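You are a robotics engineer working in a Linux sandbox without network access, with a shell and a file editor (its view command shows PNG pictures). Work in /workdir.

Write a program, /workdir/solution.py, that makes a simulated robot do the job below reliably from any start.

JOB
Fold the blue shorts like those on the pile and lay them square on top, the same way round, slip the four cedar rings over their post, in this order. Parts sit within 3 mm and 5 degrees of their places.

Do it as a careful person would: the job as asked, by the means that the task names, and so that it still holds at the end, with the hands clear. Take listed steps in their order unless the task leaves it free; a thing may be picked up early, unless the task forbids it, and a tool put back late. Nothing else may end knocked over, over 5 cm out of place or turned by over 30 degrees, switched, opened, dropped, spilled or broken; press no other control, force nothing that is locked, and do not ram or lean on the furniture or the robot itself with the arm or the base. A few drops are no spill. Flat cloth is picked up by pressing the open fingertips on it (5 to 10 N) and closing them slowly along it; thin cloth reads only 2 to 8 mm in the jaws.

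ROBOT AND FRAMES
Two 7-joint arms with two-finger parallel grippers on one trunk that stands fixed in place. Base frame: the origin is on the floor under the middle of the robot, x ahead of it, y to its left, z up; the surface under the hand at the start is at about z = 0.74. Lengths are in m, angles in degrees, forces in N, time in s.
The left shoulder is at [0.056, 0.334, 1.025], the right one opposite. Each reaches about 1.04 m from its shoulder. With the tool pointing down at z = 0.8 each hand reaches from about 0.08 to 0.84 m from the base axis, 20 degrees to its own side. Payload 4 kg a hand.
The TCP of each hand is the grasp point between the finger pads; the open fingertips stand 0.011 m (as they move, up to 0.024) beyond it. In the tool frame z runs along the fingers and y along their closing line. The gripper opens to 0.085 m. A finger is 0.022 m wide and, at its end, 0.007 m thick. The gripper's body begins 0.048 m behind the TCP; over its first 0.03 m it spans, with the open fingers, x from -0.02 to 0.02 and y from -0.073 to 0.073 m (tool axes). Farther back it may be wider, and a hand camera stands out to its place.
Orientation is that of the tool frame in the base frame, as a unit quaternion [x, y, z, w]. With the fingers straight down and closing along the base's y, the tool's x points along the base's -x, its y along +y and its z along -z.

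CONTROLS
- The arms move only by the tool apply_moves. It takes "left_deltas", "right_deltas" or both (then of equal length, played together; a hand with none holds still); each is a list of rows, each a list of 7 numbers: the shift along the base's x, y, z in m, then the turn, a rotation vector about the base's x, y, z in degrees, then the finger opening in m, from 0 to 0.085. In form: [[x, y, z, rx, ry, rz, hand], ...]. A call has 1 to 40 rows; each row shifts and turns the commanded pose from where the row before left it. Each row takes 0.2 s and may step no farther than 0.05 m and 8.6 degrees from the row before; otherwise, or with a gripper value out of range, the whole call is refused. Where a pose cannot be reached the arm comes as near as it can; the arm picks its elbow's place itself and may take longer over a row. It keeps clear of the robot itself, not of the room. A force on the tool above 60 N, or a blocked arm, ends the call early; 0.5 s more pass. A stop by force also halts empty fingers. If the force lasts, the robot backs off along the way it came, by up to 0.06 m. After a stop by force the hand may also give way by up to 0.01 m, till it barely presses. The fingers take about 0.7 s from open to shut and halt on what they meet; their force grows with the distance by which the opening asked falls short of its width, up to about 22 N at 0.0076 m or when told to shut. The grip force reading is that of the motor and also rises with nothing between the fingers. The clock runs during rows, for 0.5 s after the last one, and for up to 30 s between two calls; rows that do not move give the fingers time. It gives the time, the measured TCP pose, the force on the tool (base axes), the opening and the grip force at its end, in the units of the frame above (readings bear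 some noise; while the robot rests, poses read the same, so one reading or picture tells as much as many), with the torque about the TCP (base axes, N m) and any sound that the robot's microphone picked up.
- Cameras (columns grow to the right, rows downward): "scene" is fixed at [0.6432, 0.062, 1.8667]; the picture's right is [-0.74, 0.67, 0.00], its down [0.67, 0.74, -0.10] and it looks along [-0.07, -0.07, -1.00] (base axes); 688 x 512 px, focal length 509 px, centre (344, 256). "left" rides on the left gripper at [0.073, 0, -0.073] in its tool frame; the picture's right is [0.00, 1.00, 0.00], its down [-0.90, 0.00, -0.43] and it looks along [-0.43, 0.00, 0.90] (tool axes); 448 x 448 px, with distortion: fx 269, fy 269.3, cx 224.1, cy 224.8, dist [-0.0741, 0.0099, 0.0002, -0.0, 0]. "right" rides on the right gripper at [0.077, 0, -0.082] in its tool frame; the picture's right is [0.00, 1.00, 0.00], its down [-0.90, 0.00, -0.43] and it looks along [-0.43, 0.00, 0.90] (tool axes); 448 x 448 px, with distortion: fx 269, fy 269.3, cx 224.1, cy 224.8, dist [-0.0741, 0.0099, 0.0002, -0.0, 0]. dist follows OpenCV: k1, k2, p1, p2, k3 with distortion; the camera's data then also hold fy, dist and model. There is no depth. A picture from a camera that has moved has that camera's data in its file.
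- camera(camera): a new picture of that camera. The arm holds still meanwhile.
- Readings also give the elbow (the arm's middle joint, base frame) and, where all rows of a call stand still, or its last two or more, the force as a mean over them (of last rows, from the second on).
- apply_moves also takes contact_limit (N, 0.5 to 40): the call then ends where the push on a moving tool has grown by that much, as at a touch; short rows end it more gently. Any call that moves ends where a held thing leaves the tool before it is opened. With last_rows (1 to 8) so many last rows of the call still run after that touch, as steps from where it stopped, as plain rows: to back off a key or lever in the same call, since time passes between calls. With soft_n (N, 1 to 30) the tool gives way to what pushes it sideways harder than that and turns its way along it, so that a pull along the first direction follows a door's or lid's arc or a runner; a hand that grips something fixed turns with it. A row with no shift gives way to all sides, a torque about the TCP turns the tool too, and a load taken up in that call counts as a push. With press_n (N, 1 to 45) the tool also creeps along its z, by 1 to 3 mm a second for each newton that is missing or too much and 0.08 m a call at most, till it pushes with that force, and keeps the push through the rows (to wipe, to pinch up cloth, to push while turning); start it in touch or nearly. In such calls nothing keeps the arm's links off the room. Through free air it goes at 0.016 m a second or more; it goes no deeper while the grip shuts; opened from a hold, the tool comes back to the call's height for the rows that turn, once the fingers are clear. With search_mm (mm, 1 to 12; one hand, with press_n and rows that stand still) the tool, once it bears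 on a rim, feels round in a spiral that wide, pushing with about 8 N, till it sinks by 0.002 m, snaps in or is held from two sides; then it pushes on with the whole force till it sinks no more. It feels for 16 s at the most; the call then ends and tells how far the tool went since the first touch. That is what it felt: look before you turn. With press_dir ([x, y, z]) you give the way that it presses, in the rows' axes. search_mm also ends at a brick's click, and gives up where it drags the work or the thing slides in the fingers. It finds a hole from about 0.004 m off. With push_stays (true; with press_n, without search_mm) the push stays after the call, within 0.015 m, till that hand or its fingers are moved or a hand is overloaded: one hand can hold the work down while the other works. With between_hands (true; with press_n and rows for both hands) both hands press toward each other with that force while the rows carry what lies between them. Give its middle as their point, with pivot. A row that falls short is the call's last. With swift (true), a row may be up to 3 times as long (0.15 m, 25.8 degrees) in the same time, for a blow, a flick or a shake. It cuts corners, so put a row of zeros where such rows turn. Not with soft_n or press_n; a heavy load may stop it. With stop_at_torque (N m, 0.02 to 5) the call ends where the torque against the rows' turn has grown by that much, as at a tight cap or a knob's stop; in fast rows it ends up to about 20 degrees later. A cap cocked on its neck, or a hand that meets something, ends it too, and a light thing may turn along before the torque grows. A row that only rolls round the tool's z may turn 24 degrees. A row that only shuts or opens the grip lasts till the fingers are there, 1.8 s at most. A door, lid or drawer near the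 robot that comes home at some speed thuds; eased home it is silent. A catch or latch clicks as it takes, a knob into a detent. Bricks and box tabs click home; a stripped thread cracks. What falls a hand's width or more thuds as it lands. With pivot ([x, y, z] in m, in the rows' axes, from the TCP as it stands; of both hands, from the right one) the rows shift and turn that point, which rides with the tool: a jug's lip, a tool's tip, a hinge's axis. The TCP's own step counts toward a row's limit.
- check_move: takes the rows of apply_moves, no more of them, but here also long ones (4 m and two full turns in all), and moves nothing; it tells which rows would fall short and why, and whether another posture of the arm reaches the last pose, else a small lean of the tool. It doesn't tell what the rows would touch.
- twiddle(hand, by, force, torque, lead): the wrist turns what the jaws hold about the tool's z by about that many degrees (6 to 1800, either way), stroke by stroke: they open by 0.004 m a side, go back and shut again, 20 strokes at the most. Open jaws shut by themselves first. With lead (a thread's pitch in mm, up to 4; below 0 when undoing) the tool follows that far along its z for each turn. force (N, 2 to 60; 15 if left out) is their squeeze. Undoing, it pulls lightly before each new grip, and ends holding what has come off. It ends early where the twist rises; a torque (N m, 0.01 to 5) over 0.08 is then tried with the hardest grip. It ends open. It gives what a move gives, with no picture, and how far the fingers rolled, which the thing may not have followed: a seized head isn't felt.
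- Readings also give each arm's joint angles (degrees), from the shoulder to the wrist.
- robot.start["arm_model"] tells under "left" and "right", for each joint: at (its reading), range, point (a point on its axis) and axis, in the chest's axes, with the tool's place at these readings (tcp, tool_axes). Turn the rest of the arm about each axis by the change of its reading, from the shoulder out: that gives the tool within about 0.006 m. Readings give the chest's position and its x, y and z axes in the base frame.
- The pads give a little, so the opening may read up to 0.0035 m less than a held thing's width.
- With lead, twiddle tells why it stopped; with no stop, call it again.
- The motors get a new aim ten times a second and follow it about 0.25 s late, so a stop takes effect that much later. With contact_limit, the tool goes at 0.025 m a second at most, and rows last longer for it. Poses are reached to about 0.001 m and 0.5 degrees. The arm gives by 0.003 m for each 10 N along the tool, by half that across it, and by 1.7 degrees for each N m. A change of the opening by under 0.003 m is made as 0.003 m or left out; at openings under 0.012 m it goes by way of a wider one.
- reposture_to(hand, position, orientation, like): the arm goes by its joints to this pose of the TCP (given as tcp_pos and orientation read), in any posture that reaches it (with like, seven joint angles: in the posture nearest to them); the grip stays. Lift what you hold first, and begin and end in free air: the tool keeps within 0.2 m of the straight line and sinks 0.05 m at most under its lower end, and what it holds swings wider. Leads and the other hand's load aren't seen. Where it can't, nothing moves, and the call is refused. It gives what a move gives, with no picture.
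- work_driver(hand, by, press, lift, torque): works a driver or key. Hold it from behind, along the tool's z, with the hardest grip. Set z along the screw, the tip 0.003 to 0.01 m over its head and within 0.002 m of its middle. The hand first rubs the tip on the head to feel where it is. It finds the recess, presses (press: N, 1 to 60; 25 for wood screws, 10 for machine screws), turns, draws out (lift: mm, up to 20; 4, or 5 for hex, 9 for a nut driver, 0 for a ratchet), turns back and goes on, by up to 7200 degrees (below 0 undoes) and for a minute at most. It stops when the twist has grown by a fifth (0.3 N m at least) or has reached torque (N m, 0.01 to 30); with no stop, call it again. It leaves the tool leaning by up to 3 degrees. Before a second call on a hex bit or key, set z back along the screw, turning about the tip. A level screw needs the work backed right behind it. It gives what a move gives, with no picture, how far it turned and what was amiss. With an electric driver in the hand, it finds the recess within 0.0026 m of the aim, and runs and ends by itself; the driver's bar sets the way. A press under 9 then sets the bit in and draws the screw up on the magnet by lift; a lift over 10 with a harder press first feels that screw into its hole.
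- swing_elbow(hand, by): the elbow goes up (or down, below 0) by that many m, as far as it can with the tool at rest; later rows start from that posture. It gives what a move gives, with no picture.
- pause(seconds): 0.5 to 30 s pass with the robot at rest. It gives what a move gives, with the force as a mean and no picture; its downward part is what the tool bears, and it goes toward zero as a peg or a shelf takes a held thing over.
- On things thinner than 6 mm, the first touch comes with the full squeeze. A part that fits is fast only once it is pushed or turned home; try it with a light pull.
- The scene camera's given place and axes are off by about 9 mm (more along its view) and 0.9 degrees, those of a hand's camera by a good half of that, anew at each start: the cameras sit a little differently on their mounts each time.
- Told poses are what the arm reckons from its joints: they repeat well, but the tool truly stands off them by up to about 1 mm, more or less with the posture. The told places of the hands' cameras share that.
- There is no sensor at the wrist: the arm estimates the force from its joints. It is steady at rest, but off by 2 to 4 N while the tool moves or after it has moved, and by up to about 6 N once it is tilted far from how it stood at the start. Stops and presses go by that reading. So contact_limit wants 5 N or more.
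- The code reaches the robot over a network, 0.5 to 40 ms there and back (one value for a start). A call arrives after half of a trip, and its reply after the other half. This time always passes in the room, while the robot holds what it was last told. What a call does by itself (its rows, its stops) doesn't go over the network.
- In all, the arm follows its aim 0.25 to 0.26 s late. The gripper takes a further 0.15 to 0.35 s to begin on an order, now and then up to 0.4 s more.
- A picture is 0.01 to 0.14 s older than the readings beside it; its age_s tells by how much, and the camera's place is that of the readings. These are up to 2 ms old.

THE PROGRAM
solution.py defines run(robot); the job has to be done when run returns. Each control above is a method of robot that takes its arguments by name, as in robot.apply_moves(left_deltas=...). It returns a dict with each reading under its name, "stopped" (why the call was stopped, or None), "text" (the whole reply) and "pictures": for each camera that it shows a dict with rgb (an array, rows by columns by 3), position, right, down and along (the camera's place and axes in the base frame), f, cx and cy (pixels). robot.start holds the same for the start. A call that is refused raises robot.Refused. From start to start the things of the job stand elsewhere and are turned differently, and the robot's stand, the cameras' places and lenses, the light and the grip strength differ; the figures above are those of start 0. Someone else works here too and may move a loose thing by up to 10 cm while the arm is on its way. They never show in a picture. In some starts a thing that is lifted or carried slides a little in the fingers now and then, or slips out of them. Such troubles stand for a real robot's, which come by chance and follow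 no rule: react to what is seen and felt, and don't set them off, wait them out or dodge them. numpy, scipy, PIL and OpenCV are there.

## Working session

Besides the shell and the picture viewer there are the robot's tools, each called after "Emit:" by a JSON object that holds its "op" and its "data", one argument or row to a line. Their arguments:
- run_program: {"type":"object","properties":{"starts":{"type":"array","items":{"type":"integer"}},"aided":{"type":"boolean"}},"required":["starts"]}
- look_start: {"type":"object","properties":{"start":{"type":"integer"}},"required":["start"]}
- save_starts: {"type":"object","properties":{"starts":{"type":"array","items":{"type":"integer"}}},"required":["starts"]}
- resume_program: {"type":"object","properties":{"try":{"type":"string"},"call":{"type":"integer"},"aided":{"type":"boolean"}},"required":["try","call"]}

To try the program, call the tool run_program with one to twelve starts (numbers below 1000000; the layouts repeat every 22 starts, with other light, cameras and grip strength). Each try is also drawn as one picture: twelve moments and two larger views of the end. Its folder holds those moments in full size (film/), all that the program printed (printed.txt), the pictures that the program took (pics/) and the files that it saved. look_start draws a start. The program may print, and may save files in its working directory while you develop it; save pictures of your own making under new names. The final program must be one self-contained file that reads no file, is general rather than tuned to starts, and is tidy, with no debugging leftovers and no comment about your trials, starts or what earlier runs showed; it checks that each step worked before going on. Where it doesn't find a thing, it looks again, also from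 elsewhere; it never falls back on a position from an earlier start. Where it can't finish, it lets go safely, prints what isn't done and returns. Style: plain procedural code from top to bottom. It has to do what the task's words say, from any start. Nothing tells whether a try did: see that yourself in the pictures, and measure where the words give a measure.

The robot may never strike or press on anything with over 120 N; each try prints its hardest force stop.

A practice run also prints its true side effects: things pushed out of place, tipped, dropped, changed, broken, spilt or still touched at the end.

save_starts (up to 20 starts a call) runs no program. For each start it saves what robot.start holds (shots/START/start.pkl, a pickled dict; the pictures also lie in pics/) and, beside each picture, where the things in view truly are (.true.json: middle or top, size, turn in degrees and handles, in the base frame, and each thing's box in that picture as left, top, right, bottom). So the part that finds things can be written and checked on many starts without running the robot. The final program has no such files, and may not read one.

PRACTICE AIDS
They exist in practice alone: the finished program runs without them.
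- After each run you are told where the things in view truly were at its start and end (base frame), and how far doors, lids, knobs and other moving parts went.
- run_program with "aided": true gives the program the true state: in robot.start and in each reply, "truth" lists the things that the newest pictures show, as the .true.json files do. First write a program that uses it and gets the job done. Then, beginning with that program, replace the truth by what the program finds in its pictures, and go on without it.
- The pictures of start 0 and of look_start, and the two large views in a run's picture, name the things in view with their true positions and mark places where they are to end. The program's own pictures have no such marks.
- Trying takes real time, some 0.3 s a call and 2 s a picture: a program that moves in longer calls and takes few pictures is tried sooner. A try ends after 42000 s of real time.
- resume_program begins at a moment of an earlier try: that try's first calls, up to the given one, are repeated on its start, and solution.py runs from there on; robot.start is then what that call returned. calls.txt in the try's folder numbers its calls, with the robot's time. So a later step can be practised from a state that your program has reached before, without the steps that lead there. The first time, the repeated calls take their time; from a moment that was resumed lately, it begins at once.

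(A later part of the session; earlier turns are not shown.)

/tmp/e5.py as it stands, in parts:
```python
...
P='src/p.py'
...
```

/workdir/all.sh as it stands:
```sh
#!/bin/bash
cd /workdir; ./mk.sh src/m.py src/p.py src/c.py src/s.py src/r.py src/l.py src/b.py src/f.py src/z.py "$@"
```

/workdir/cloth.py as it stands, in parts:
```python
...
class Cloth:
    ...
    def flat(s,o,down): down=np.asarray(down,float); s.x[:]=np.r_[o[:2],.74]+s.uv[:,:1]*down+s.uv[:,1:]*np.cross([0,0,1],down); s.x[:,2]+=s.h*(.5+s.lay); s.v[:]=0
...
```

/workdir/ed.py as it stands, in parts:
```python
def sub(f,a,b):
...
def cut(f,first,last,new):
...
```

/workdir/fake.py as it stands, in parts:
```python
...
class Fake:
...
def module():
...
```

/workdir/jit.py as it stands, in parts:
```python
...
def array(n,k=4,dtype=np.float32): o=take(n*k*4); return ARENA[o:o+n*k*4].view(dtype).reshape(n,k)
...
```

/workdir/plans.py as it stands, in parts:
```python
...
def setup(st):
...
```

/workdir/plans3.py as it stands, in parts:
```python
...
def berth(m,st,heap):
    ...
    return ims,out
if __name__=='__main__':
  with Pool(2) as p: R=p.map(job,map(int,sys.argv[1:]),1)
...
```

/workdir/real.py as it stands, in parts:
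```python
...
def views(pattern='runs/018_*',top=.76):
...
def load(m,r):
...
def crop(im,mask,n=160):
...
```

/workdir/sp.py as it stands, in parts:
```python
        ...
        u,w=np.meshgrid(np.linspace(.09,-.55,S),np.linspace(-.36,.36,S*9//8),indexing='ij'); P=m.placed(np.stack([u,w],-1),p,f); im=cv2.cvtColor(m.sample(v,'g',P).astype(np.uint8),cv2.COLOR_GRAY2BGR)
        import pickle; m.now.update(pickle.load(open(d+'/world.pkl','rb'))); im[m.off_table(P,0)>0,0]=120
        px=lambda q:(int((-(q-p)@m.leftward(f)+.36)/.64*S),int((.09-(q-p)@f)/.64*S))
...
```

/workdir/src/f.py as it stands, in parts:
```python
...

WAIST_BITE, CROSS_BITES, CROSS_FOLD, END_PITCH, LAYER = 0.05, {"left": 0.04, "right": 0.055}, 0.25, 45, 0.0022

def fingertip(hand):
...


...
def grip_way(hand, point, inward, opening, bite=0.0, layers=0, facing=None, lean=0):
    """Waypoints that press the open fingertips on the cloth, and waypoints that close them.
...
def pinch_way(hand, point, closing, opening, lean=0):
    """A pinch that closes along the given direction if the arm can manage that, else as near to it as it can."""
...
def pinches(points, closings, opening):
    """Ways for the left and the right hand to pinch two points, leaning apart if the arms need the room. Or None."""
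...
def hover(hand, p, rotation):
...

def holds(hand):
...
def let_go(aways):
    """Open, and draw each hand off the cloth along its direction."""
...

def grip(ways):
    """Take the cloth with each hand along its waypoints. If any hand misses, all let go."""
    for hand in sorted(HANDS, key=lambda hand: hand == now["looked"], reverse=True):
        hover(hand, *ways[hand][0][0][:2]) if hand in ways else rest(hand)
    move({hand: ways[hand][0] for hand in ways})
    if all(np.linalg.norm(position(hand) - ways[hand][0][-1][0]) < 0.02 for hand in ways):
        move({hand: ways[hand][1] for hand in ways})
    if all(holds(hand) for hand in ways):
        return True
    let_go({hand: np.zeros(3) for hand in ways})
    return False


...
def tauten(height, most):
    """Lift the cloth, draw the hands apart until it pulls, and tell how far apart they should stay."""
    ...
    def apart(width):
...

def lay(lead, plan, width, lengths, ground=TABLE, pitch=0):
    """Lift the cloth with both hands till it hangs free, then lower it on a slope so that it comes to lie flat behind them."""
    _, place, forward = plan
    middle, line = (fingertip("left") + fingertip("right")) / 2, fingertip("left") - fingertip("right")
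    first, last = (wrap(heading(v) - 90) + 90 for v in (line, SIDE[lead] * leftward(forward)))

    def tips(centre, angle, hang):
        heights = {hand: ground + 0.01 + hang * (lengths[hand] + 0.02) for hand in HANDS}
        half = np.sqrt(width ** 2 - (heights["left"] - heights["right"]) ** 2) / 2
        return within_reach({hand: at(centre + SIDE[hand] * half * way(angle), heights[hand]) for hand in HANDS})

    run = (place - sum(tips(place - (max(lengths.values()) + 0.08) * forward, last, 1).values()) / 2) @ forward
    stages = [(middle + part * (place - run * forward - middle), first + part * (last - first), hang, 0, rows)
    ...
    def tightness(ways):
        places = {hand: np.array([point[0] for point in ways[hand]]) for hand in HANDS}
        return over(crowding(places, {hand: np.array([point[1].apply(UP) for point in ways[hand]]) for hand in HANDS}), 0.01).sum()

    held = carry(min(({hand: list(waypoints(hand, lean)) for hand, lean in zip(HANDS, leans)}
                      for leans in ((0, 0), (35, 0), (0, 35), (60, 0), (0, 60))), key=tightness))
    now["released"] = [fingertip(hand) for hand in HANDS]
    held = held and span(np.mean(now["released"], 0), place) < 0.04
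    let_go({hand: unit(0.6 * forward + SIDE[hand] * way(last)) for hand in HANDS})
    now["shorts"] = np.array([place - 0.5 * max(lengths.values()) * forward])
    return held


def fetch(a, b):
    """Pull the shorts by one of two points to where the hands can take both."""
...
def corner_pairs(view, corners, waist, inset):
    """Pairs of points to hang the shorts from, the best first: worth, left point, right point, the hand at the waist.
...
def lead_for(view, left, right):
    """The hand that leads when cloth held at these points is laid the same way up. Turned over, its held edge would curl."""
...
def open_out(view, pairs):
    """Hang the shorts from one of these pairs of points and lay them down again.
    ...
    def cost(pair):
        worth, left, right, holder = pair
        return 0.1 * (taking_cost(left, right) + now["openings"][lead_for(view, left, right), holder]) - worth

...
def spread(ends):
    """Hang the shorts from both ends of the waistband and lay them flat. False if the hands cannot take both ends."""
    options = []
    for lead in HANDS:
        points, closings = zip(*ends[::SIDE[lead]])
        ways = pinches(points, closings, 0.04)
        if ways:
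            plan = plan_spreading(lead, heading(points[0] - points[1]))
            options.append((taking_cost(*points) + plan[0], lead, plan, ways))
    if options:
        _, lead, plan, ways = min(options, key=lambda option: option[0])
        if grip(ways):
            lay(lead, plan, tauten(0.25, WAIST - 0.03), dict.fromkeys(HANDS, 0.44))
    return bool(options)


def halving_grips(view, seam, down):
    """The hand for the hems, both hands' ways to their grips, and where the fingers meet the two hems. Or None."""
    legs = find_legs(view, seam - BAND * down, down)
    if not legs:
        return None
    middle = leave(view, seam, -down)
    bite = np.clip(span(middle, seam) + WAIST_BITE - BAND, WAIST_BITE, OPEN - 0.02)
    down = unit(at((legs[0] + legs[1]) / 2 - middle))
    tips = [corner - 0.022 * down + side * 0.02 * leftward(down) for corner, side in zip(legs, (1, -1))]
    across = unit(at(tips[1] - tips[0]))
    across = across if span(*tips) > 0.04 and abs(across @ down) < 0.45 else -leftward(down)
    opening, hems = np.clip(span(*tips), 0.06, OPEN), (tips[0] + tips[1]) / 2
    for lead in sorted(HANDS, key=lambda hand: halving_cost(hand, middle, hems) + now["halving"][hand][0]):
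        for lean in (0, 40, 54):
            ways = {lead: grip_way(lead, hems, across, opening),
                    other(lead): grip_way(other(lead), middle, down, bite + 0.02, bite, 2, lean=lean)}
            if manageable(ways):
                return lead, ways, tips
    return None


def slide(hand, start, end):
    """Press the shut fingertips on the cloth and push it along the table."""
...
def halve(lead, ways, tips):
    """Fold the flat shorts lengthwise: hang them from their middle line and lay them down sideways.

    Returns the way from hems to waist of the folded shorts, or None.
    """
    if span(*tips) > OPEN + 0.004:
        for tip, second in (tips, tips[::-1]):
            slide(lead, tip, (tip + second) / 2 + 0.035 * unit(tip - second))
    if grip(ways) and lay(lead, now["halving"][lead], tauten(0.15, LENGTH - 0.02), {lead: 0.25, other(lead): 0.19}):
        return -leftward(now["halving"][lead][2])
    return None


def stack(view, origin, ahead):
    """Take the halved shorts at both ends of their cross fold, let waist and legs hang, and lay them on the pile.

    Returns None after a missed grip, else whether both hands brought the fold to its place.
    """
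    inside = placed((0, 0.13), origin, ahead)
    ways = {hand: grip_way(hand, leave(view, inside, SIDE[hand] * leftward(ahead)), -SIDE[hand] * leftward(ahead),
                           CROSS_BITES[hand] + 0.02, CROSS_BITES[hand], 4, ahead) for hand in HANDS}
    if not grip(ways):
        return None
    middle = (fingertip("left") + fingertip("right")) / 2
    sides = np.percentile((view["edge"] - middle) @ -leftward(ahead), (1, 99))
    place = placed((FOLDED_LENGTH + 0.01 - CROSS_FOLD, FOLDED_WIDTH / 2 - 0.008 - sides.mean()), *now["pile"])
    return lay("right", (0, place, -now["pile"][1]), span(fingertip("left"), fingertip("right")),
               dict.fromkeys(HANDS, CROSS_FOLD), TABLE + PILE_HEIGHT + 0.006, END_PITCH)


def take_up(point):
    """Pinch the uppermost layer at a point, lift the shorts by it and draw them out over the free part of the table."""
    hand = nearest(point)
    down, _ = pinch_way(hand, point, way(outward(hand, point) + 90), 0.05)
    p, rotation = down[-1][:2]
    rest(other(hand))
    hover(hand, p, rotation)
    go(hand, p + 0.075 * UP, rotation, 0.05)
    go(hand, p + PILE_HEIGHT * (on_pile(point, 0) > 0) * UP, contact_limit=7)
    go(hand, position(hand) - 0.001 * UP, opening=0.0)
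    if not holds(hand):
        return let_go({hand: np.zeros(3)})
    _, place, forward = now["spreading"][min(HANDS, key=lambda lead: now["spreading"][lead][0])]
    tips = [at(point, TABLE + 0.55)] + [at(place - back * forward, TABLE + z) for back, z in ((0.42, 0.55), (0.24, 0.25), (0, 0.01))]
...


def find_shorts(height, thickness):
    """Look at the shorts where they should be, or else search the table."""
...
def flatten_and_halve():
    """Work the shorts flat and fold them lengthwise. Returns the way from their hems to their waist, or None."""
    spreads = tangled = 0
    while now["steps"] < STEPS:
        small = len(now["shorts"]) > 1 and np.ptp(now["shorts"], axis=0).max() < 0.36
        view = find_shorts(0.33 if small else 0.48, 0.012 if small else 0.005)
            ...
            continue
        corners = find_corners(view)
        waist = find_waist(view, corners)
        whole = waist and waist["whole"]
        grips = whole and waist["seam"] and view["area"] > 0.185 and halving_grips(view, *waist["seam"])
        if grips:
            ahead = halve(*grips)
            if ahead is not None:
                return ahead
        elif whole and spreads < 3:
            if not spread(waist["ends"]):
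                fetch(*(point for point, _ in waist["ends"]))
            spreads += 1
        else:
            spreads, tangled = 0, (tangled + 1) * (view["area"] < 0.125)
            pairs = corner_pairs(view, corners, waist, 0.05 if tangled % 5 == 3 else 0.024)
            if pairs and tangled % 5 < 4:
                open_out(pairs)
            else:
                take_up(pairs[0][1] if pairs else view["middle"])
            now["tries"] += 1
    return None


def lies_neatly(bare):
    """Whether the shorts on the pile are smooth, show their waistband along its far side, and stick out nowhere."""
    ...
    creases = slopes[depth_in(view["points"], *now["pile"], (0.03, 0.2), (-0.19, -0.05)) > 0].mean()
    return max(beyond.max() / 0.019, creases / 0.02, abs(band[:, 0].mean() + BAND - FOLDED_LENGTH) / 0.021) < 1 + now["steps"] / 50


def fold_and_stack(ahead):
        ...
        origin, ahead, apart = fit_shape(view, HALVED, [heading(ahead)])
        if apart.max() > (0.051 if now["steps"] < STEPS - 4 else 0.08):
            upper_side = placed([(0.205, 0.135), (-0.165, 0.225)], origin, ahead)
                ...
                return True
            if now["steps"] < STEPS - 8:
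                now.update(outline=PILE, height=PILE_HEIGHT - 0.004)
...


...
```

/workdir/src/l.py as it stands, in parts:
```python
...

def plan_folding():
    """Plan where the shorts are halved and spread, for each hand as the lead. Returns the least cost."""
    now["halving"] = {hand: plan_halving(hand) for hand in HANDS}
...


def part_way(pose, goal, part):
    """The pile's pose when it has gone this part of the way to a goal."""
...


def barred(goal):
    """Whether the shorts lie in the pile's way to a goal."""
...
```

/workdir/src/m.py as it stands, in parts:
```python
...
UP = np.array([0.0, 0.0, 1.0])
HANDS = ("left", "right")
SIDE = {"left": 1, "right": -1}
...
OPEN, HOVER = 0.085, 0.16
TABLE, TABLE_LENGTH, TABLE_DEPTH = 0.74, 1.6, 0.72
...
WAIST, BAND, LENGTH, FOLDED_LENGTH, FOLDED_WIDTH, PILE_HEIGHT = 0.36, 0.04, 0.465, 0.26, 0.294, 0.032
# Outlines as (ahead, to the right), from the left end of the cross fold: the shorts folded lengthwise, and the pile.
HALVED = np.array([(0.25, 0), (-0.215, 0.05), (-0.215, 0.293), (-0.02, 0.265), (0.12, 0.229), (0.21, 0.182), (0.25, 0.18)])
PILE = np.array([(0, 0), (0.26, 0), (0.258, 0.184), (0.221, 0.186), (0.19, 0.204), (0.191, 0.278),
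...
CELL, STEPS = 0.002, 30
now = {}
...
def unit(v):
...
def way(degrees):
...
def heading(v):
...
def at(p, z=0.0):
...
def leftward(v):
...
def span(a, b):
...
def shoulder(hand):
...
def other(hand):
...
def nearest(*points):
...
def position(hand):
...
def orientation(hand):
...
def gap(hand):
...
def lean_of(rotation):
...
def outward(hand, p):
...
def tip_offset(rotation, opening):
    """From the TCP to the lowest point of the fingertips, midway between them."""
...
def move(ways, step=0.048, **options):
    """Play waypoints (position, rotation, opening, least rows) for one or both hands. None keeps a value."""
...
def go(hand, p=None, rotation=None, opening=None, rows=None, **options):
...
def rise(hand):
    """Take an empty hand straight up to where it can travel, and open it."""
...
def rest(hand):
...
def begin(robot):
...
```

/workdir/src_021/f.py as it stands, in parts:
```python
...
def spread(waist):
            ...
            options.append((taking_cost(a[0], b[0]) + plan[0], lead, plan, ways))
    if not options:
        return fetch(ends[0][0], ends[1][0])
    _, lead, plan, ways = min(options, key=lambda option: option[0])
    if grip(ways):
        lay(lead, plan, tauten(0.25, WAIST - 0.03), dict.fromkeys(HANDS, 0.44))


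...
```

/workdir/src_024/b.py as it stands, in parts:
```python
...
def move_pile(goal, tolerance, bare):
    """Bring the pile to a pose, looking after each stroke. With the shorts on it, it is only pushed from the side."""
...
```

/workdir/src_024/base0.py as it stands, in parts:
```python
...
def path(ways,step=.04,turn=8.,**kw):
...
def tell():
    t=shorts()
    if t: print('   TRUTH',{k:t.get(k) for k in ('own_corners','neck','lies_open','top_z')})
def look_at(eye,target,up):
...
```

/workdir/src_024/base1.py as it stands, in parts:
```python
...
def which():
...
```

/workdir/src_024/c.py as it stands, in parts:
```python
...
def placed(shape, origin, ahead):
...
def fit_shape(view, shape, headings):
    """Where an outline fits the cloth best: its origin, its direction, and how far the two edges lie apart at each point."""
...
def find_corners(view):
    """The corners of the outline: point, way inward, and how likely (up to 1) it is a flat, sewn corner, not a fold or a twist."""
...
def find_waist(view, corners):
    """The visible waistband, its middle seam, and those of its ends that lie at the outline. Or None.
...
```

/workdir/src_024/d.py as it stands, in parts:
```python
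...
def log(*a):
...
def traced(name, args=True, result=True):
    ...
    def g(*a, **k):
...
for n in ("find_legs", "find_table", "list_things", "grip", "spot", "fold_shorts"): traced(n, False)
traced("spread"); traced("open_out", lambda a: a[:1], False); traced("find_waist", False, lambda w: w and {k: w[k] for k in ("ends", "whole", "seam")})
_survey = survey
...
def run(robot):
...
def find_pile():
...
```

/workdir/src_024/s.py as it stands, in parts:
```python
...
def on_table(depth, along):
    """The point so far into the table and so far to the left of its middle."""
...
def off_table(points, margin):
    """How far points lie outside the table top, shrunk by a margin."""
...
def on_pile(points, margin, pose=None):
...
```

```bash
cd /workdir; export OMP_NUM_THREADS=1; cat > st2.py <<'E'
import sys,real,re,cv2,glob,numpy as np
from fake import module
m=module(); S=600; im=np.full((S,1500,3),255,np.uint8); rng=np.random.default_rng(1)
SH=[m.HALVED,np.array(eval(sys.argv[1]))]
for d in sorted(glob.glob('runs/02[345]_*')):
    L=open(d+'/log.txt').read(); V={r['k']:r for r in real.views(d,.79)}; parts=re.split(r'\nVIEW ',L)[1:]
    for i,T in enumerate(parts[:-1]):
        k=int(T.split()[0]); g=re.search(r'< halve (\[.*\])',T)
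        if not g or k+1 not in V: continue
        v=real.load(m,V[k+1]); col=tuple(int(c) for c in rng.integers(0,200,3)); out=[]
        for j,H in enumerate(SH):
            o,f,ap=m.fit_shape(v,H,[m.heading(np.array(eval(g[1])))]); E=np.c_[(v['edge']-o)@f,-(v['edge']-o)@m.leftward(f)]
            px=lambda P:np.int32(np.c_[60+j*420+P[:,1]*1100,310-P[:,0]*1100])
            if ap.max()<.06: cv2.polylines(im,[px(E)],True,col,1,cv2.LINE_AA)
            cv2.polylines(im,[px(H)],True,(0,0,255),2); near=E[abs(E[:,0])<.004,1]
            out.append(f"max{ap.max()*1e3:.0f} h{m.heading(f):.1f} len {E[:,0].min()*1e3:.0f}..{E[:,0].max()*1e3:.0f} wid {np.percentile(E[:,1],1)*1e3:.0f}..{np.percentile(E[:,1],99)*1e3:.0f} fold {near.min()*1e3:.0f}..{near.max()*1e3:.0f}")
        print(d[6:8],V[k]['name'],*out,sep=' | ')
cv2.imwrite('v/a.png',im[:,:900])
E
python3 st2.py "[(0.25,0),(-0.215,0.028),(-0.215,0.292),(-0.02,0.268),(0.12,0.236),(0.21,0.19),(0.25,0.185)]"; python3 pk.py 023 200 15 3 6 8 9 20 2>&1 | cut -c1-250 | head -12; python3 st2.py "[(0.25,0),(-0.215,0.028),(-0.215,0.292),(-0.02,0.268),(0.12,0.236),(0.21,0.19),(0.25,0.185)]" >/dev/null
```

```text
23 | 15.6 | max28 h43.1 len -221..276 wid 0..306 fold 16..279 | max27 h43.8 len -219..277 wid -2..299 fold 11..274
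23 | 17.9 | max136 h44.4 len -220..290 wid -5..364 fold 25..289 | max121 h43.8 len -222..290 wid -16..353 fold 16..278
23 | 20.7 | max53 h44.7 len -223..256 wid -5..288 fold 0..278 | max50 h40.3 len -217..249 wid 1..316 fold 14..295
23 | 3.10 | max33 h42.6 len -221..256 wid 2..306 fold 12..285 | max29 h42.7 len -221..256 wid 1..304 fold 10..283
23 | 6.8 | max50 h-38.4 len -232..252 wid -4..289 fold -4..274 | max26 h-40.6 len -226..252 wid -12..293 fold -8..270
23 | 8.11 | max23 h-37.4 len -221..262 wid -0..304 fold 11..278 | max19 h-36.6 len -222..262 wid 1..300 fold 10..276
23 | 9.7 | max40 h-38.4 len -223..244 wid 6..296 fold 15..277 | max38 h-38.7 len -223..244 wid 4..295 fold 14..276
24 | 22.7 | max21 h51.4 len -223..264 wid 4..287 fold 28..253 | max22 h51.6 len -222..264 wid 0..281 fold 23..248
24 | 25.15 | max54 h53.0 len -216..251 wid -12..290 fold -11..270 | max32 h53.4 len -217..251 wid -10..291 fold -8..272
24 | 43.5 | max72 h-62.7 len -249..296 wid -63..327 fold 2..320 | max48 h-54.1 len -244..294 wid -39..312 fold 1..310
24 | 5.9 | max23 h27.6 len -224..256 wid -2..296 fold 20..274 | max17 h28.0 len -225..256 wid -5..290 fold 15..269
24 | 86.11 | max44 h51.6 len -226..252 wid 3..292 fold 12..273 | max45 h51.2 len -225..253 wid 0..292 fold 10..271
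15 ["VARIANT [0.04, 0.055, 0.05, 'brush', 0]"] corners [[-5, 19, 8], [-16, 265, 8], [197, 284, 1], [243, 24, 11]] own [[200, 273, 4], [137, 293, 13], [268, 150, 41], [256, 174, 16]] neck [234, 31, 22] c [113, 134, 14] top 0.049 {'lies_open': 0.29}
3 ["VARIANT [0.04, 0.055, 0.062, 'sweep', 0]"] corners [[41, 8, 26], [30, 291, 15], [292, 198, 12], [282, 4, 7]] own [[217, 270, -1], [177, 275, 2], [291, 199, 2], [289, 147, -6]] neck [287, 26, 13] c [141, 133, 13] top 0.055 {'lies_open': 0.31}
6 ["VARIANT [0.04, 0.055, 0.05, 'brush', 0]"] corners [[-17, 17, 11], [-8, 274, 9], [189, 299, 7], [253, 38, 5]] own [[180, 257, 18], [188, 286, 2], [227, 232, 3], [256, 182, 7]] neck [250, 66, 20] c [107, 141, 13] top 0.049 {'lies_open': 0.3}
8 ["VARIANT [0.03, 0.045, 0.05, 'brush', 0]"] corners [[-21, 13, 14], [7, 282, 14], [180, 283, 3], [261, 23, 14]] own [[190, 257, 4], [163, 268, 5], [256, 186, 13], [240, 168, 1]] neck [262, 28, 6] c [109, 130, 14] top 0.048 {'lies_open': 0.3}
9 ["VARIANT [0.04, 0.055, 0.062, 'sweep', 0]"] corners [[-25, 41, 9], [-5, 305, 3], [259, 237, 11], [283, 26, 1]] own [[146, 288, 13], [208, 239, 6], [263, 184, 2], [260, 226, 26]] neck [272, 47, 4] c [113, 147, 14] top 0.051 {'lies_open': 0.32}
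20 ["VARIANT [0.03, 0.05, 0.05, 'sweep', 0.015]"] corners [[102, -30, -2], [34, 275, 28], [313, 257, -21], [380, -22, -15]] own [[316, 25, -31], [141, 299, 1], [313, 228, -21], [340, -31, -5]] neck [360, 112, -30] c [200, 100, 11] top 0.085 {'lies_op
```

View /workdir/v/a.png

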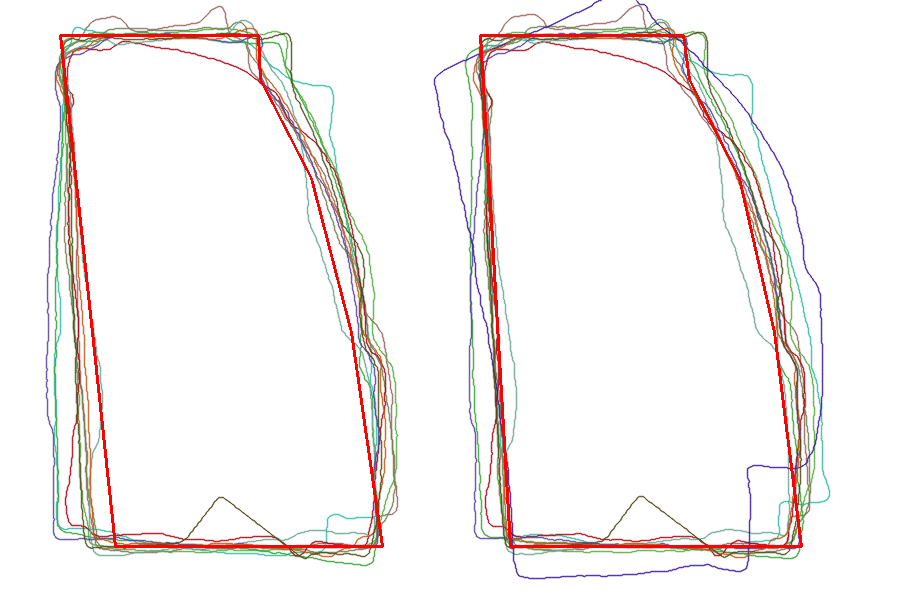

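```bash
cd /workdir; export OMP_NUM_THREADS=1; cat > /tmp/e2.py <<'E'
import sys; sys.path.insert(0,'/workdir')
from ed import *
sub('src/m.py','HALVED = np.array([(0.25, 0), (-0.215, 0.05), (-0.215, 0.293), (-0.02, 0.265), (0.12, 0.229), (0.21, 0.182), (0.25, 0.18)])',
'HALVED = np.array([(0.25, 0), (-0.22, 0.024), (-0.22, 0.29), (-0.06, 0.287), (0.12, 0.243), (0.21, 0.195), (0.25, 0.19)])')
f='src/f.py'
sub(f,'{"left": 0.04, "right": 0.055}','{"left": 0.035, "right": 0.05}')
sub(f,'''def grip(ways):''','''def unroll():
    """Let go of the cross fold: the outer fingers sweep the gathered cloth out again, then both hands draw back."""
    ways = {}
    for hand in HANDS:
        rotation, opening = orientation(hand), CROSS_BITES[hand] + 0.015
        swept = position(hand) + (opening - gap(hand)) / 2 * unit(at(position(hand) - position(other(hand)))) + 0.004 * UP
        back = swept - 0.05 * rotation.apply(UP) + 0.02 * UP
        ways[hand] = [(swept, rotation, opening, 2), (back,), (at(back, TABLE + HOVER), None, OPEN)]
    if not move(ways):
        for hand in HANDS:
            rise(hand)


def grip(ways):''')
sub(f,'def lay(lead, plan, width, lengths, ground=TABLE, pitch=0):','def lay(lead, plan, width, lengths, onto_pile=False):')
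sub(f,'''    _, place, forward = plan
    middle, line =''','''    _, place, forward = plan
    ground, pitch = TABLE + onto_pile * (PILE_HEIGHT + 0.006), onto_pile * END_PITCH
    middle, line =''')
sub(f,'''    let_go({hand: unit(0.6 * forward + SIDE[hand] * way(last)) for hand in HANDS})
''','''    if onto_pile:
        unroll()
    else:
        let_go({hand: unit(0.6 * forward + SIDE[hand] * way(last)) for hand in HANDS})
''')
sub(f,'''    if span(*tips) > OPEN + 0.004:
        for tip, second in (tips, tips[::-1]):
            slide(lead, tip, (tip + second) / 2 + 0.035 * unit(tip - second))''','''    if span(*tips) > 0.066:
        for tip, second in (tips, tips[::-1]):
            slide(lead, tip, (tip + second) / 2 + 0.027 * unit(tip - second))''')
sub(f,'opening, hems = np.clip(span(*tips), 0.06, OPEN), (tips[0] + tips[1]) / 2','hems = (tips[0] + tips[1]) / 2')
sub(f,'grip_way(lead, hems, across, opening)','grip_way(lead, hems, across, OPEN)')
sub(f,'corner - 0.022 * down + side','corner - 0.025 * down + side')
sub(f,'FOLDED_WIDTH / 2 - 0.008 - sides.mean()','FOLDED_WIDTH / 2 - 0.016 - sides.mean()')
sub(f,'''    return lay("right", (0, place, -now["pile"][1]), span(fingertip("left"), fingertip("right")),
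               dict.fromkeys(HANDS, CROSS_FOLD), TABLE + PILE_HEIGHT + 0.006, END_PITCH)''','''    width = span(fingertip("left"), fingertip("right"))
    return lay("right", (0, place, -now["pile"][1]), width, dict.fromkeys(HANDS, CROSS_FOLD), onto_pile=True)''')
cut(f,'def take_up','    if not holds(hand):\n        return let_go','''def touch_down(hand, point, closing, opening):
    """Lower the fingertips until they press on cloth of unknown thickness."""
    down, _ = pinch_way(hand, point, closing, opening)
    p, rotation = down[-1][:2]
    rest(other(hand))
    hover(hand, p, rotation)
    go(hand, p + 0.095 * UP, rotation, opening)
    go(hand, p + PILE_HEIGHT * (on_pile(point, 0) > 0) * UP, contact_limit=6)


def smooth(point):
    """Flatten the shorts on the pile: set the fingertips on them and open them across."""
    hand = nearest(point)
    touch_down(hand, point, leftward(now["pile"][1]), 0.013)
    rotation = orientation(hand)
    tip = position(hand) + tip_offset(rotation, 0.013) + 0.003 * UP
    move({hand: [(tip - tip_offset(rotation, opening), rotation, opening) for opening in np.linspace(0.013, 0.08, 5)]})
    rise(hand)


def take_up(point):
    """Pinch the uppermost layer at a point, lift the shorts by it and draw them out over the free part of the table."""
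    hand = nearest(point)
    touch_down(hand, point, way(outward(hand, point) + 90), 0.05)
    go(hand, position(hand) - 0.001 * UP, opening=0.0)
''')
cut(f,'        corners = find_corners(view)\n        waist = find_waist','def lies_neatly','''        corners = find_corners(view)
        waist = find_waist(view, corners) if view["area"] > 0.075 else None
        grips = waist and waist["seam"] and view["area"] > 0.148 and halving_grips(view, *waist["seam"])
        if grips:
            ahead = halve(*grips)
            if ahead is not None:
                return ahead
        elif waist and waist["whole"] and spreads < (6 if view["area"] > 0.18 else 3):
            spreads += 3 if spread(waist["ends"]) else 1
        else:
            spreads, tangled = 0, (tangled + 1) * (view["area"] < 0.125)
            pairs = corner_pairs(view, corners, waist, 0.05 if tangled % 5 == 3 else 0.024)
            if pairs and tangled % 5 < 4:
                open_out(view, pairs)
            else:
                take_up(pairs[0][1] if pairs else view["middle"])
            now["tries"] += 1
    return None


''')
sub(f,'''lay them flat. False if the hands cannot take both ends."""''','''lay them flat. False if the hands did not get both ends."""''')
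sub(f,'''    if options:
        _, lead, plan, ways = min(options, key=lambda option: option[0])
        if grip(ways):
            lay(lead, plan, tauten(0.25, WAIST - 0.03), dict.fromkeys(HANDS, 0.44))
    return bool(options)''','''    if not options:
        fetch(ends[0][0], ends[1][0])
        return False
    _, lead, plan, ways = min(options, key=lambda option: option[0])
    return grip(ways) and lay(lead, plan, tauten(0.25, WAIST - 0.03), dict.fromkeys(HANDS, 0.44))''')
sub(f,'beyond.max() / 0.019','beyond.max() / 0.017')
cut(f,'        if apart.max() > (0.051','            if now["steps"] < STEPS - 8','''        if np.percentile(apart, 90) > 0.034 or view["area"] > 0.129 + 0.01 * (now["steps"] > STEPS - 4):
            return False
        bare = find_pile()
        laid = stack(view, origin, ahead) if bare else None
        if laid is not None:
            for spot in ((0.04, 0.2), (0.04, 0.07)) if laid else ():
                smooth(placed(spot, *now["pile"]))
            if lies_neatly(bare) and laid:
                return True
''')
cut(f,'    plan_folding()\n    for attempt in range(4)','    while now["steps"] < STEPS:\n        ahead','''    plan_unfolding()
    for attempt in range(4):
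        view = find_shorts(0.33, 0.012) if barred(now["berth"]) else None
        pairs = view and barred(now["berth"]) and corner_pairs(view, find_corners(view), None, 0.024)
        if pairs:
            open_out(view, pairs)
            now["tries"] += 1
    move_pile(now["berth"], 0.025, True)
    now["berth"] = now["pile"]
    plan_unfolding()
''')
sub('src/l.py','''def part_way(''','''def plan_unfolding():
    """Plan all lays, and price those that come before the spreading, for each lead and each hand at the waist."""
    plan_folding()
    now["openings"] = {(lead, holder): plan_opening(lead, 0.43, holder)[0] for lead in HANDS for holder in (None, *HANDS)}


def part_way(''')
sub('src/d.py','traced("open_out", lambda a: a[:1], False)','traced("open_out", lambda v, a: a[:1], False); traced("smooth")')
E
python3 /tmp/e2.py; cat > src/v2.py <<'E'
CAP = 7200
_ln = lies_neatly
def lies_neatly(bare):
    ok = _ln(bare); log("NEAT", ok); log("TRUTH", now.get("true")); log("PILEPOSE", *now["pile"]); return ok
_po = plan_opening
def plan_opening(*a):
    r = _po(*a); log("OPENING", *a, r); return r
E
./all.sh src/d.py src/v2.py; sed -n '/^def make_room/,/^def return_post/p;/^def in_the_way/,/^def make_room/p' src/r.py; sed -i 's/max{ap.max()\*1e3:.0f} h/max{ap.max()*1e3:.0f} p90 {np.percentile(ap,90)*1e3:.0f} a{v["area"]*1e3:.0f} h/' st2.py; sed -i 's/{v\["area"\]/{v['"'"'area'"'"']/' st2.py; python3 st2.py "[(0.25,0),(0,0),(0,.2)]" | cut -d'|' -f1-3
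```

```text
def in_the_way(points):
    """Whether points lie where the pile will be drawn along, or the shorts will be spread, folded and carried."""
    deep = sum(on_pile(points, 0.09, part_way(now["pile"], now["berth"], part)) for part in (0, 0.5, 1))
    deep += over(0.3, span(points, now["shorts"].mean(0)))
    for plans, length, breadth in ((now["spreading"], 0.56, 0.38), (now["halving"], 0.37, 0.33), (now["opening_out"], 0.52, 0.36)):
        for cost, place, forward in plans.values():
            if cost < min(plan[0] for plan in plans.values()) + 0.3:
                deep += depth_in(points, place, forward, (-length, 0.14), (-breadth, breadth))
    return deep > 0


def make_room():
def make_room():
    """Plan the work as if the table were clear, and put the post and the rings out of its way."""
    things = now["things"]
    now.update(home=every("post")[0]["place"], parked=False, things=[])
    now["berth"] = choose_berth()
    plan_folding()
    now.update(opening_out={hand: plan_opening(hand, 0.42) for hand in HANDS}, things=things)
    for attempt in range(12):
        crowd = [thing for thing in now["things"] if in_the_way(thing["place"])]
        if crowd:
            hand, goal = free_spot(crowd[0], lambda spots: ~in_the_way(spots))
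            shift(hand, crowd[0], goal)


def return_post():
23 | 15.6 | max23 p90 10 a116 h44.4 len -222..273 wid 1..299 fold 13..273 
23 | 17.9 | max113 p90 35 a131 h44.4 len -224..287 wid -14..354 fold 16..282 
23 | 20.7 | max43 p90 18 a123 h41.4 len -222..248 wid 2..309 fold 10..290 
23 | 3.10 | max17 p90 13 a123 h43.0 len -223..253 wid 1..302 fold 8..282 
23 | 6.8 | max16 p90 12 a123 h-40.7 len -228..250 wid -3..302 fold 1..279 
23 | 8.11 | max21 p90 9 a116 h-35.3 len -227..258 wid 7..298 fold 12..277 
23 | 9.7 | max43 p90 17 a112 h-38.9 len -226..240 wid 4..295 fold 14..276 
24 | 22.7 | max28 p90 20 a105 h51.7 len -224..263 wid 3..283 fold 25..250 
24 | 25.15 | max26 p90 21 a121 h53.6 len -220..249 wid -7..294 fold -5..275 
24 | 43.5 | max52 p90 37 a137 h-51.3 len -246..291 wid -26..313 fold 5..313 
24 | 5.9 | max19 p90 8 a112 h28.7 len -228..254 wid -2..289 fold 16..269 
24 | 86.11 | max48 p90 11 a116 h50.8 len -226..251 wid -1..293 fold 11..272 
```

```bash
cd /workdir; export OMP_NUM_THREADS=1; cat > /tmp/e3.py <<'E'
import sys; sys.path.insert(0,'/workdir')
from ed import *
f='src/f.py'
sub(f,'''np.percentile(apart, 90) > 0.034 or view["area"] > 0.129 + 0.01 * (now["steps"] > STEPS - 4)''','np.percentile(apart, 90) > 0.027')
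sub(f,'now["openings"][lead_for(view, left, right), holder])','now["openings"][lead_for(view, left, right), holder][0])')
sub('src/l.py','plan_opening(lead, 0.43, holder)[0]','plan_opening(lead, 0.43, holder)')
sub('src/l.py','"""Plan all lays, and price those that come before the spreading, for each lead and each hand at the waist."""','"""Plan all lays, also those that come before the spreading: for each lead, and each hand at the waist."""')
sub('src/r.py','''    plan_folding()
    now.update(opening_out={hand: plan_opening(hand, 0.42) for hand in HANDS}, things=things)''','''    plan_unfolding()
    now["things"] = things''')
sub('src/r.py','now["opening_out"]','now["openings"]')
sub('src/r.py','plans.values()) + 0.3:','plans.values()) + 0.6:')
E
python3 /tmp/e3.py; ./all.sh src/d.py src/v2.py; cat > plans4.py <<'E'
from plans3 import *
def job(st):
    m,heap=setup(st); berth(m,st,heap); t=time.time(); m.plan_unfolding(); t=time.time()-t; ims=[]; out=[f'{st} cpu{t:.0f} sp '+' '.join(f'{p[0]:.2f}' for p in m.now['spreading'].values())]
    for (L,holder),(c,p,f) in m.now['openings'].items():
        im=np.full((200,250,3),255,np.uint8); S=140; a0=TAB[st][0]
        px=lambda P: np.round(np.c_[125+a0-np.atleast_2d(P)[:,1]*S,190-np.atleast_2d(P)[:,0]*S]).astype(np.int32)
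        def poly(P,c,w=1): cv2.polylines(im,[px(P)],True,c,w,cv2.LINE_AA)
        poly(np.array([m.on_table(u,v) for u,v in ((0,-.8),(0,.8),(.72,.8),(.72,-.8))]),(0,0,0)); poly(m.placed(m.PILE,*m.now['pile']),(255,150,0))
        for h in m.HANDS: cv2.circle(im,tuple(px(m.shoulder(h))[0]),int(.95*S),(200,200,200)); cv2.circle(im,tuple(px(m.shoulder(h))[0]),3,(0,0,0),-1)
        s=1 if holder==L else -1; pt=lambda b,x:p-b*f+x*m.leftward(f)
        W=[pt(*e) for e in (((.335,s*.245),(0,s*.215))[::s] if holder else ((.36,-.02),(.17,.23)))]
        poly(np.array([pt(0,.215),pt(0,-.215)]+([pt(.5,-.1*s),pt(.335,s*.245)][::s] if holder else [pt(.36,-.02),pt(.17,.23)])),(200,0,200)); poly(np.array(W),(0,0,255),2)
        ok=[h[0] for h in m.HANDS if m.pinches(W[::m.SIDE[h]],[m.unit(W[0]-W[1])]*2,.04)]
        cv2.putText(im,f"{st} {L} W:{holder} {c:.2f} {''.join(ok)}",(3,12),0,.42,(0,0,0)); ims.append(im)
    return ims,out
if __name__=='__main__':
  with Pool(2) as p: R=p.map(job,map(int,sys.argv[1:]),1)
  ims=sum((r[0] for r in R),[]); print(*sum((r[1] for r in R),[]),sep='\n')
  cv2.imwrite('v/a.png',np.vstack([np.hstack(ims[k:k+6]) for k in range(0,len(ims),6)]))
E
python3 plans4.py 2 7 3 0
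```

```text
2 cpu5 sp 0.78 1.02
7 cpu5 sp 0.59 0.76
3 cpu5 sp 0.61 1.11
0 cpu4 sp 0.16 0.12
```

View /workdir/v/a.png

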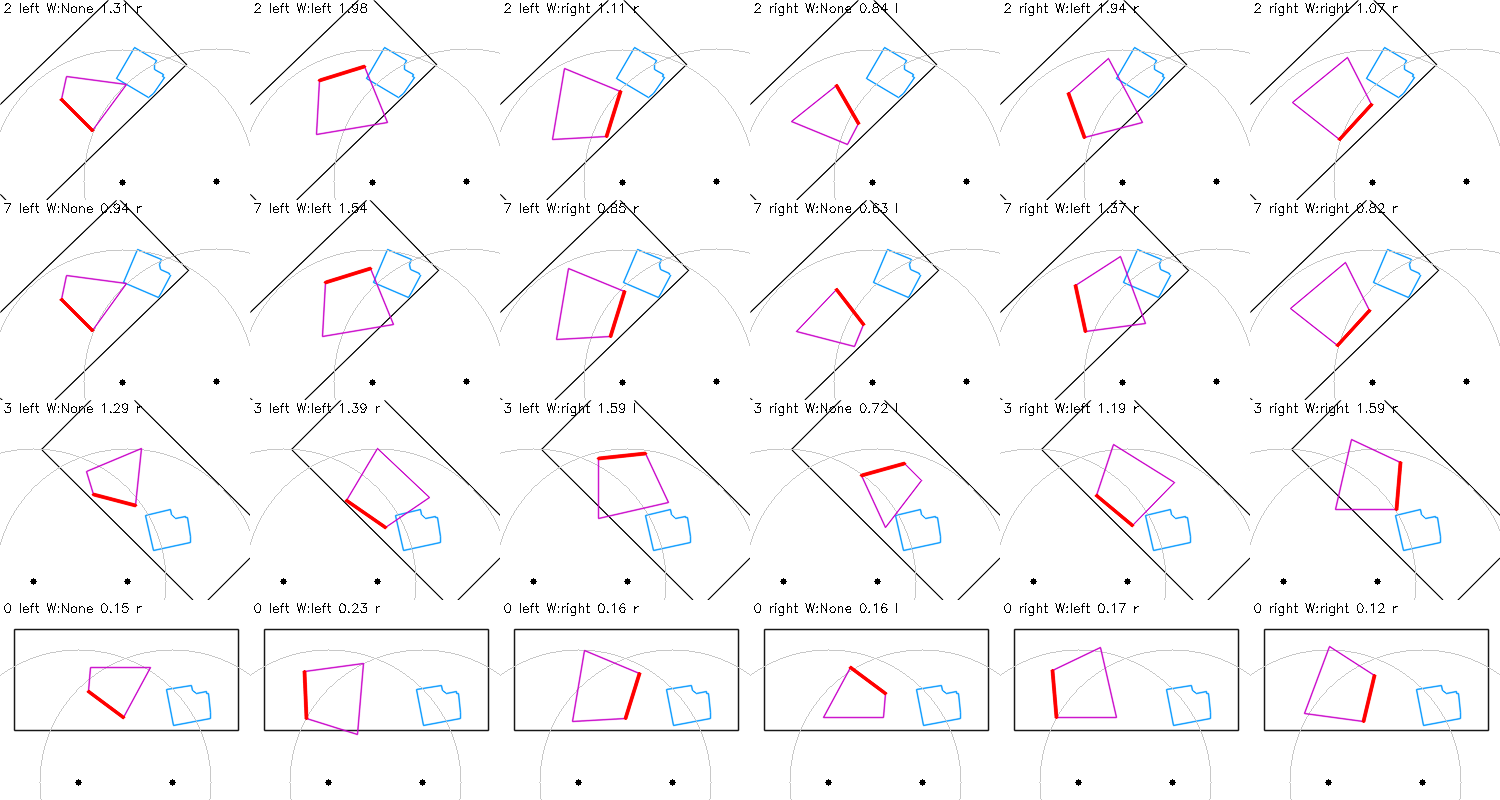

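```bash
cd /workdir; export OMP_NUM_THREADS=1; cat > t13.py <<'E'
# replay the decision of the main loop on saved views: t13.py size cols which(first|all) run_start[:a:b]...
import sys,real,re,cv2,pickle,os,numpy as np
from fake import module,Fake
from multiprocessing import Pool
class Done(Exception): pass
def job(spec):
    name,*rng=spec.split(':'); run,st=name.split('_'); m=module(); m.log=lambda *a:0; m.begin(Fake(int(st)%22)); d=f'/workdir/runs/{run}_start{st}'; L=open(d+'/log.txt').read()
    m.now.update(pickle.load(open(d+'/world.pkl','rb'))); m.now['things']=[]
    g=re.findall(r'PILE (\[.*?\]) (\S+)',L.split('< move_pile')[0]) or re.findall(r'BERTH (\[.*?\]) (\S+)',L); A=m.way(float(g[-1][1])); m.now['pile']=m.now['berth']=(np.array(eval(g[-1][0]))-m.placed(m.PILE_MIDDLE,0,A),A)
    m.plan_unfolding(); V=[r for r in real.views(f'runs/{name.replace("_","_start")}') if r['k']>2 and (not rng or int(rng[0])<=r['k']<=int(rng[1]))]; ims=[]; FB=m.find_band
    for r in V[:1] if sys.argv[3]=='first' else V:
        v=real.load(m,r); f=f'/workdir/cache/band_{run[1:]}_{r["name"]}.pkl'
        def fb(v):
            if not os.path.exists(f): pickle.dump(FB(v),open(f,'wb'))
            return pickle.load(open(f,'rb'))
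        m.find_band=fb; m.now.update(steps=0,tries=0,released=[m.UP],dice=np.random.default_rng(0),shorts=v['edge']); m.find_shorts=lambda *a:v; R={}
        def grip(ways):
            R['pts']={h:w[0][-1][0]+m.tip_offset(w[0][-1][1],.05) for h,w in ways.items()}; R['leans']=[round(m.lean_of(w[0][0][1])) for w in ways.values()]
            R['op']=[x.function for x in __import__('inspect').stack(0) if x.function in('fetch','halve','spread','open_out')][0]; raise Done
        def tu(p): R.update(pts={'left':p},op='take_up',leans=''); raise Done
        m.grip=grip; m.take_up=tu; m.slide=lambda *a:0
        try: m.flatten_and_halve()
        except Done: pass
        s=v['shade']; hp=s-cv2.GaussianBlur(s,(0,0),4); g=np.clip(150+hp*350+(s-np.median(s[v['mask']>0]))*100,0,255); g[v['mask']==0]=235
        im=cv2.cvtColor(g.astype(np.uint8),cv2.COLOR_GRAY2BGR); im[m.off_table(v['points'],0)>0,0]=120; px=lambda p:tuple(int(round(x)) for x in ((np.array(p[:2])-v['points'][0,0,:2])/m.CELL)[::-1])
        for k,p in enumerate(r['truth'].get('own_corners') or []): cv2.circle(im,px(p),5,(0,160,0) if k<2 else (0,0,255),2)
        for h,p in R['pts'].items(): cv2.drawMarker(im,px(p),(0,140,255) if h=='left' else (255,0,200),cv2.MARKER_TILTED_CROSS,14,3)
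        S=int(sys.argv[1]); im=cv2.resize(real.crop(im,v['mask'],110 if sys.argv[3]=='first' else 165),(S,S),interpolation=cv2.INTER_AREA)
        lead=m.lead_for(v,R['pts']['left'],R['pts']['right'])[0] if len(R['pts'])==2 else ''
        cv2.putText(im,f"{r['name']} {R['op'][:5]} {lead} {R['leans']}",(2,11),0,.38,(0,0,200),1,cv2.LINE_AA); ims.append(im)
    return ims
if __name__=='__main__':
    with Pool(2) as p: ims=sum(p.map(job,sys.argv[4:],1),[])
    N=int(sys.argv[2]); ims+=[ims[0]*0]*(-len(ims)%N); cv2.imwrite('v/a.png',np.vstack([np.hstack(ims[k:k+N]) for k in range(0,len(ims),N)]))
E
python3 t13.py 190 8 first 024_2:5:5 024_29:8:8 024_57:9:9 024_80:6:6 024_5 024_56:4:4 024_83:4:4 024_22:4:4 024_43 024_86 024_10 024_25 023_1:4:4 023_4:4:4 023_6:4:4 023_8:4:4 023_9:4:4 023_11:4:4 023_12:4:4 023_15:4:4 023_17:4:4
```

```text
(no output)
```

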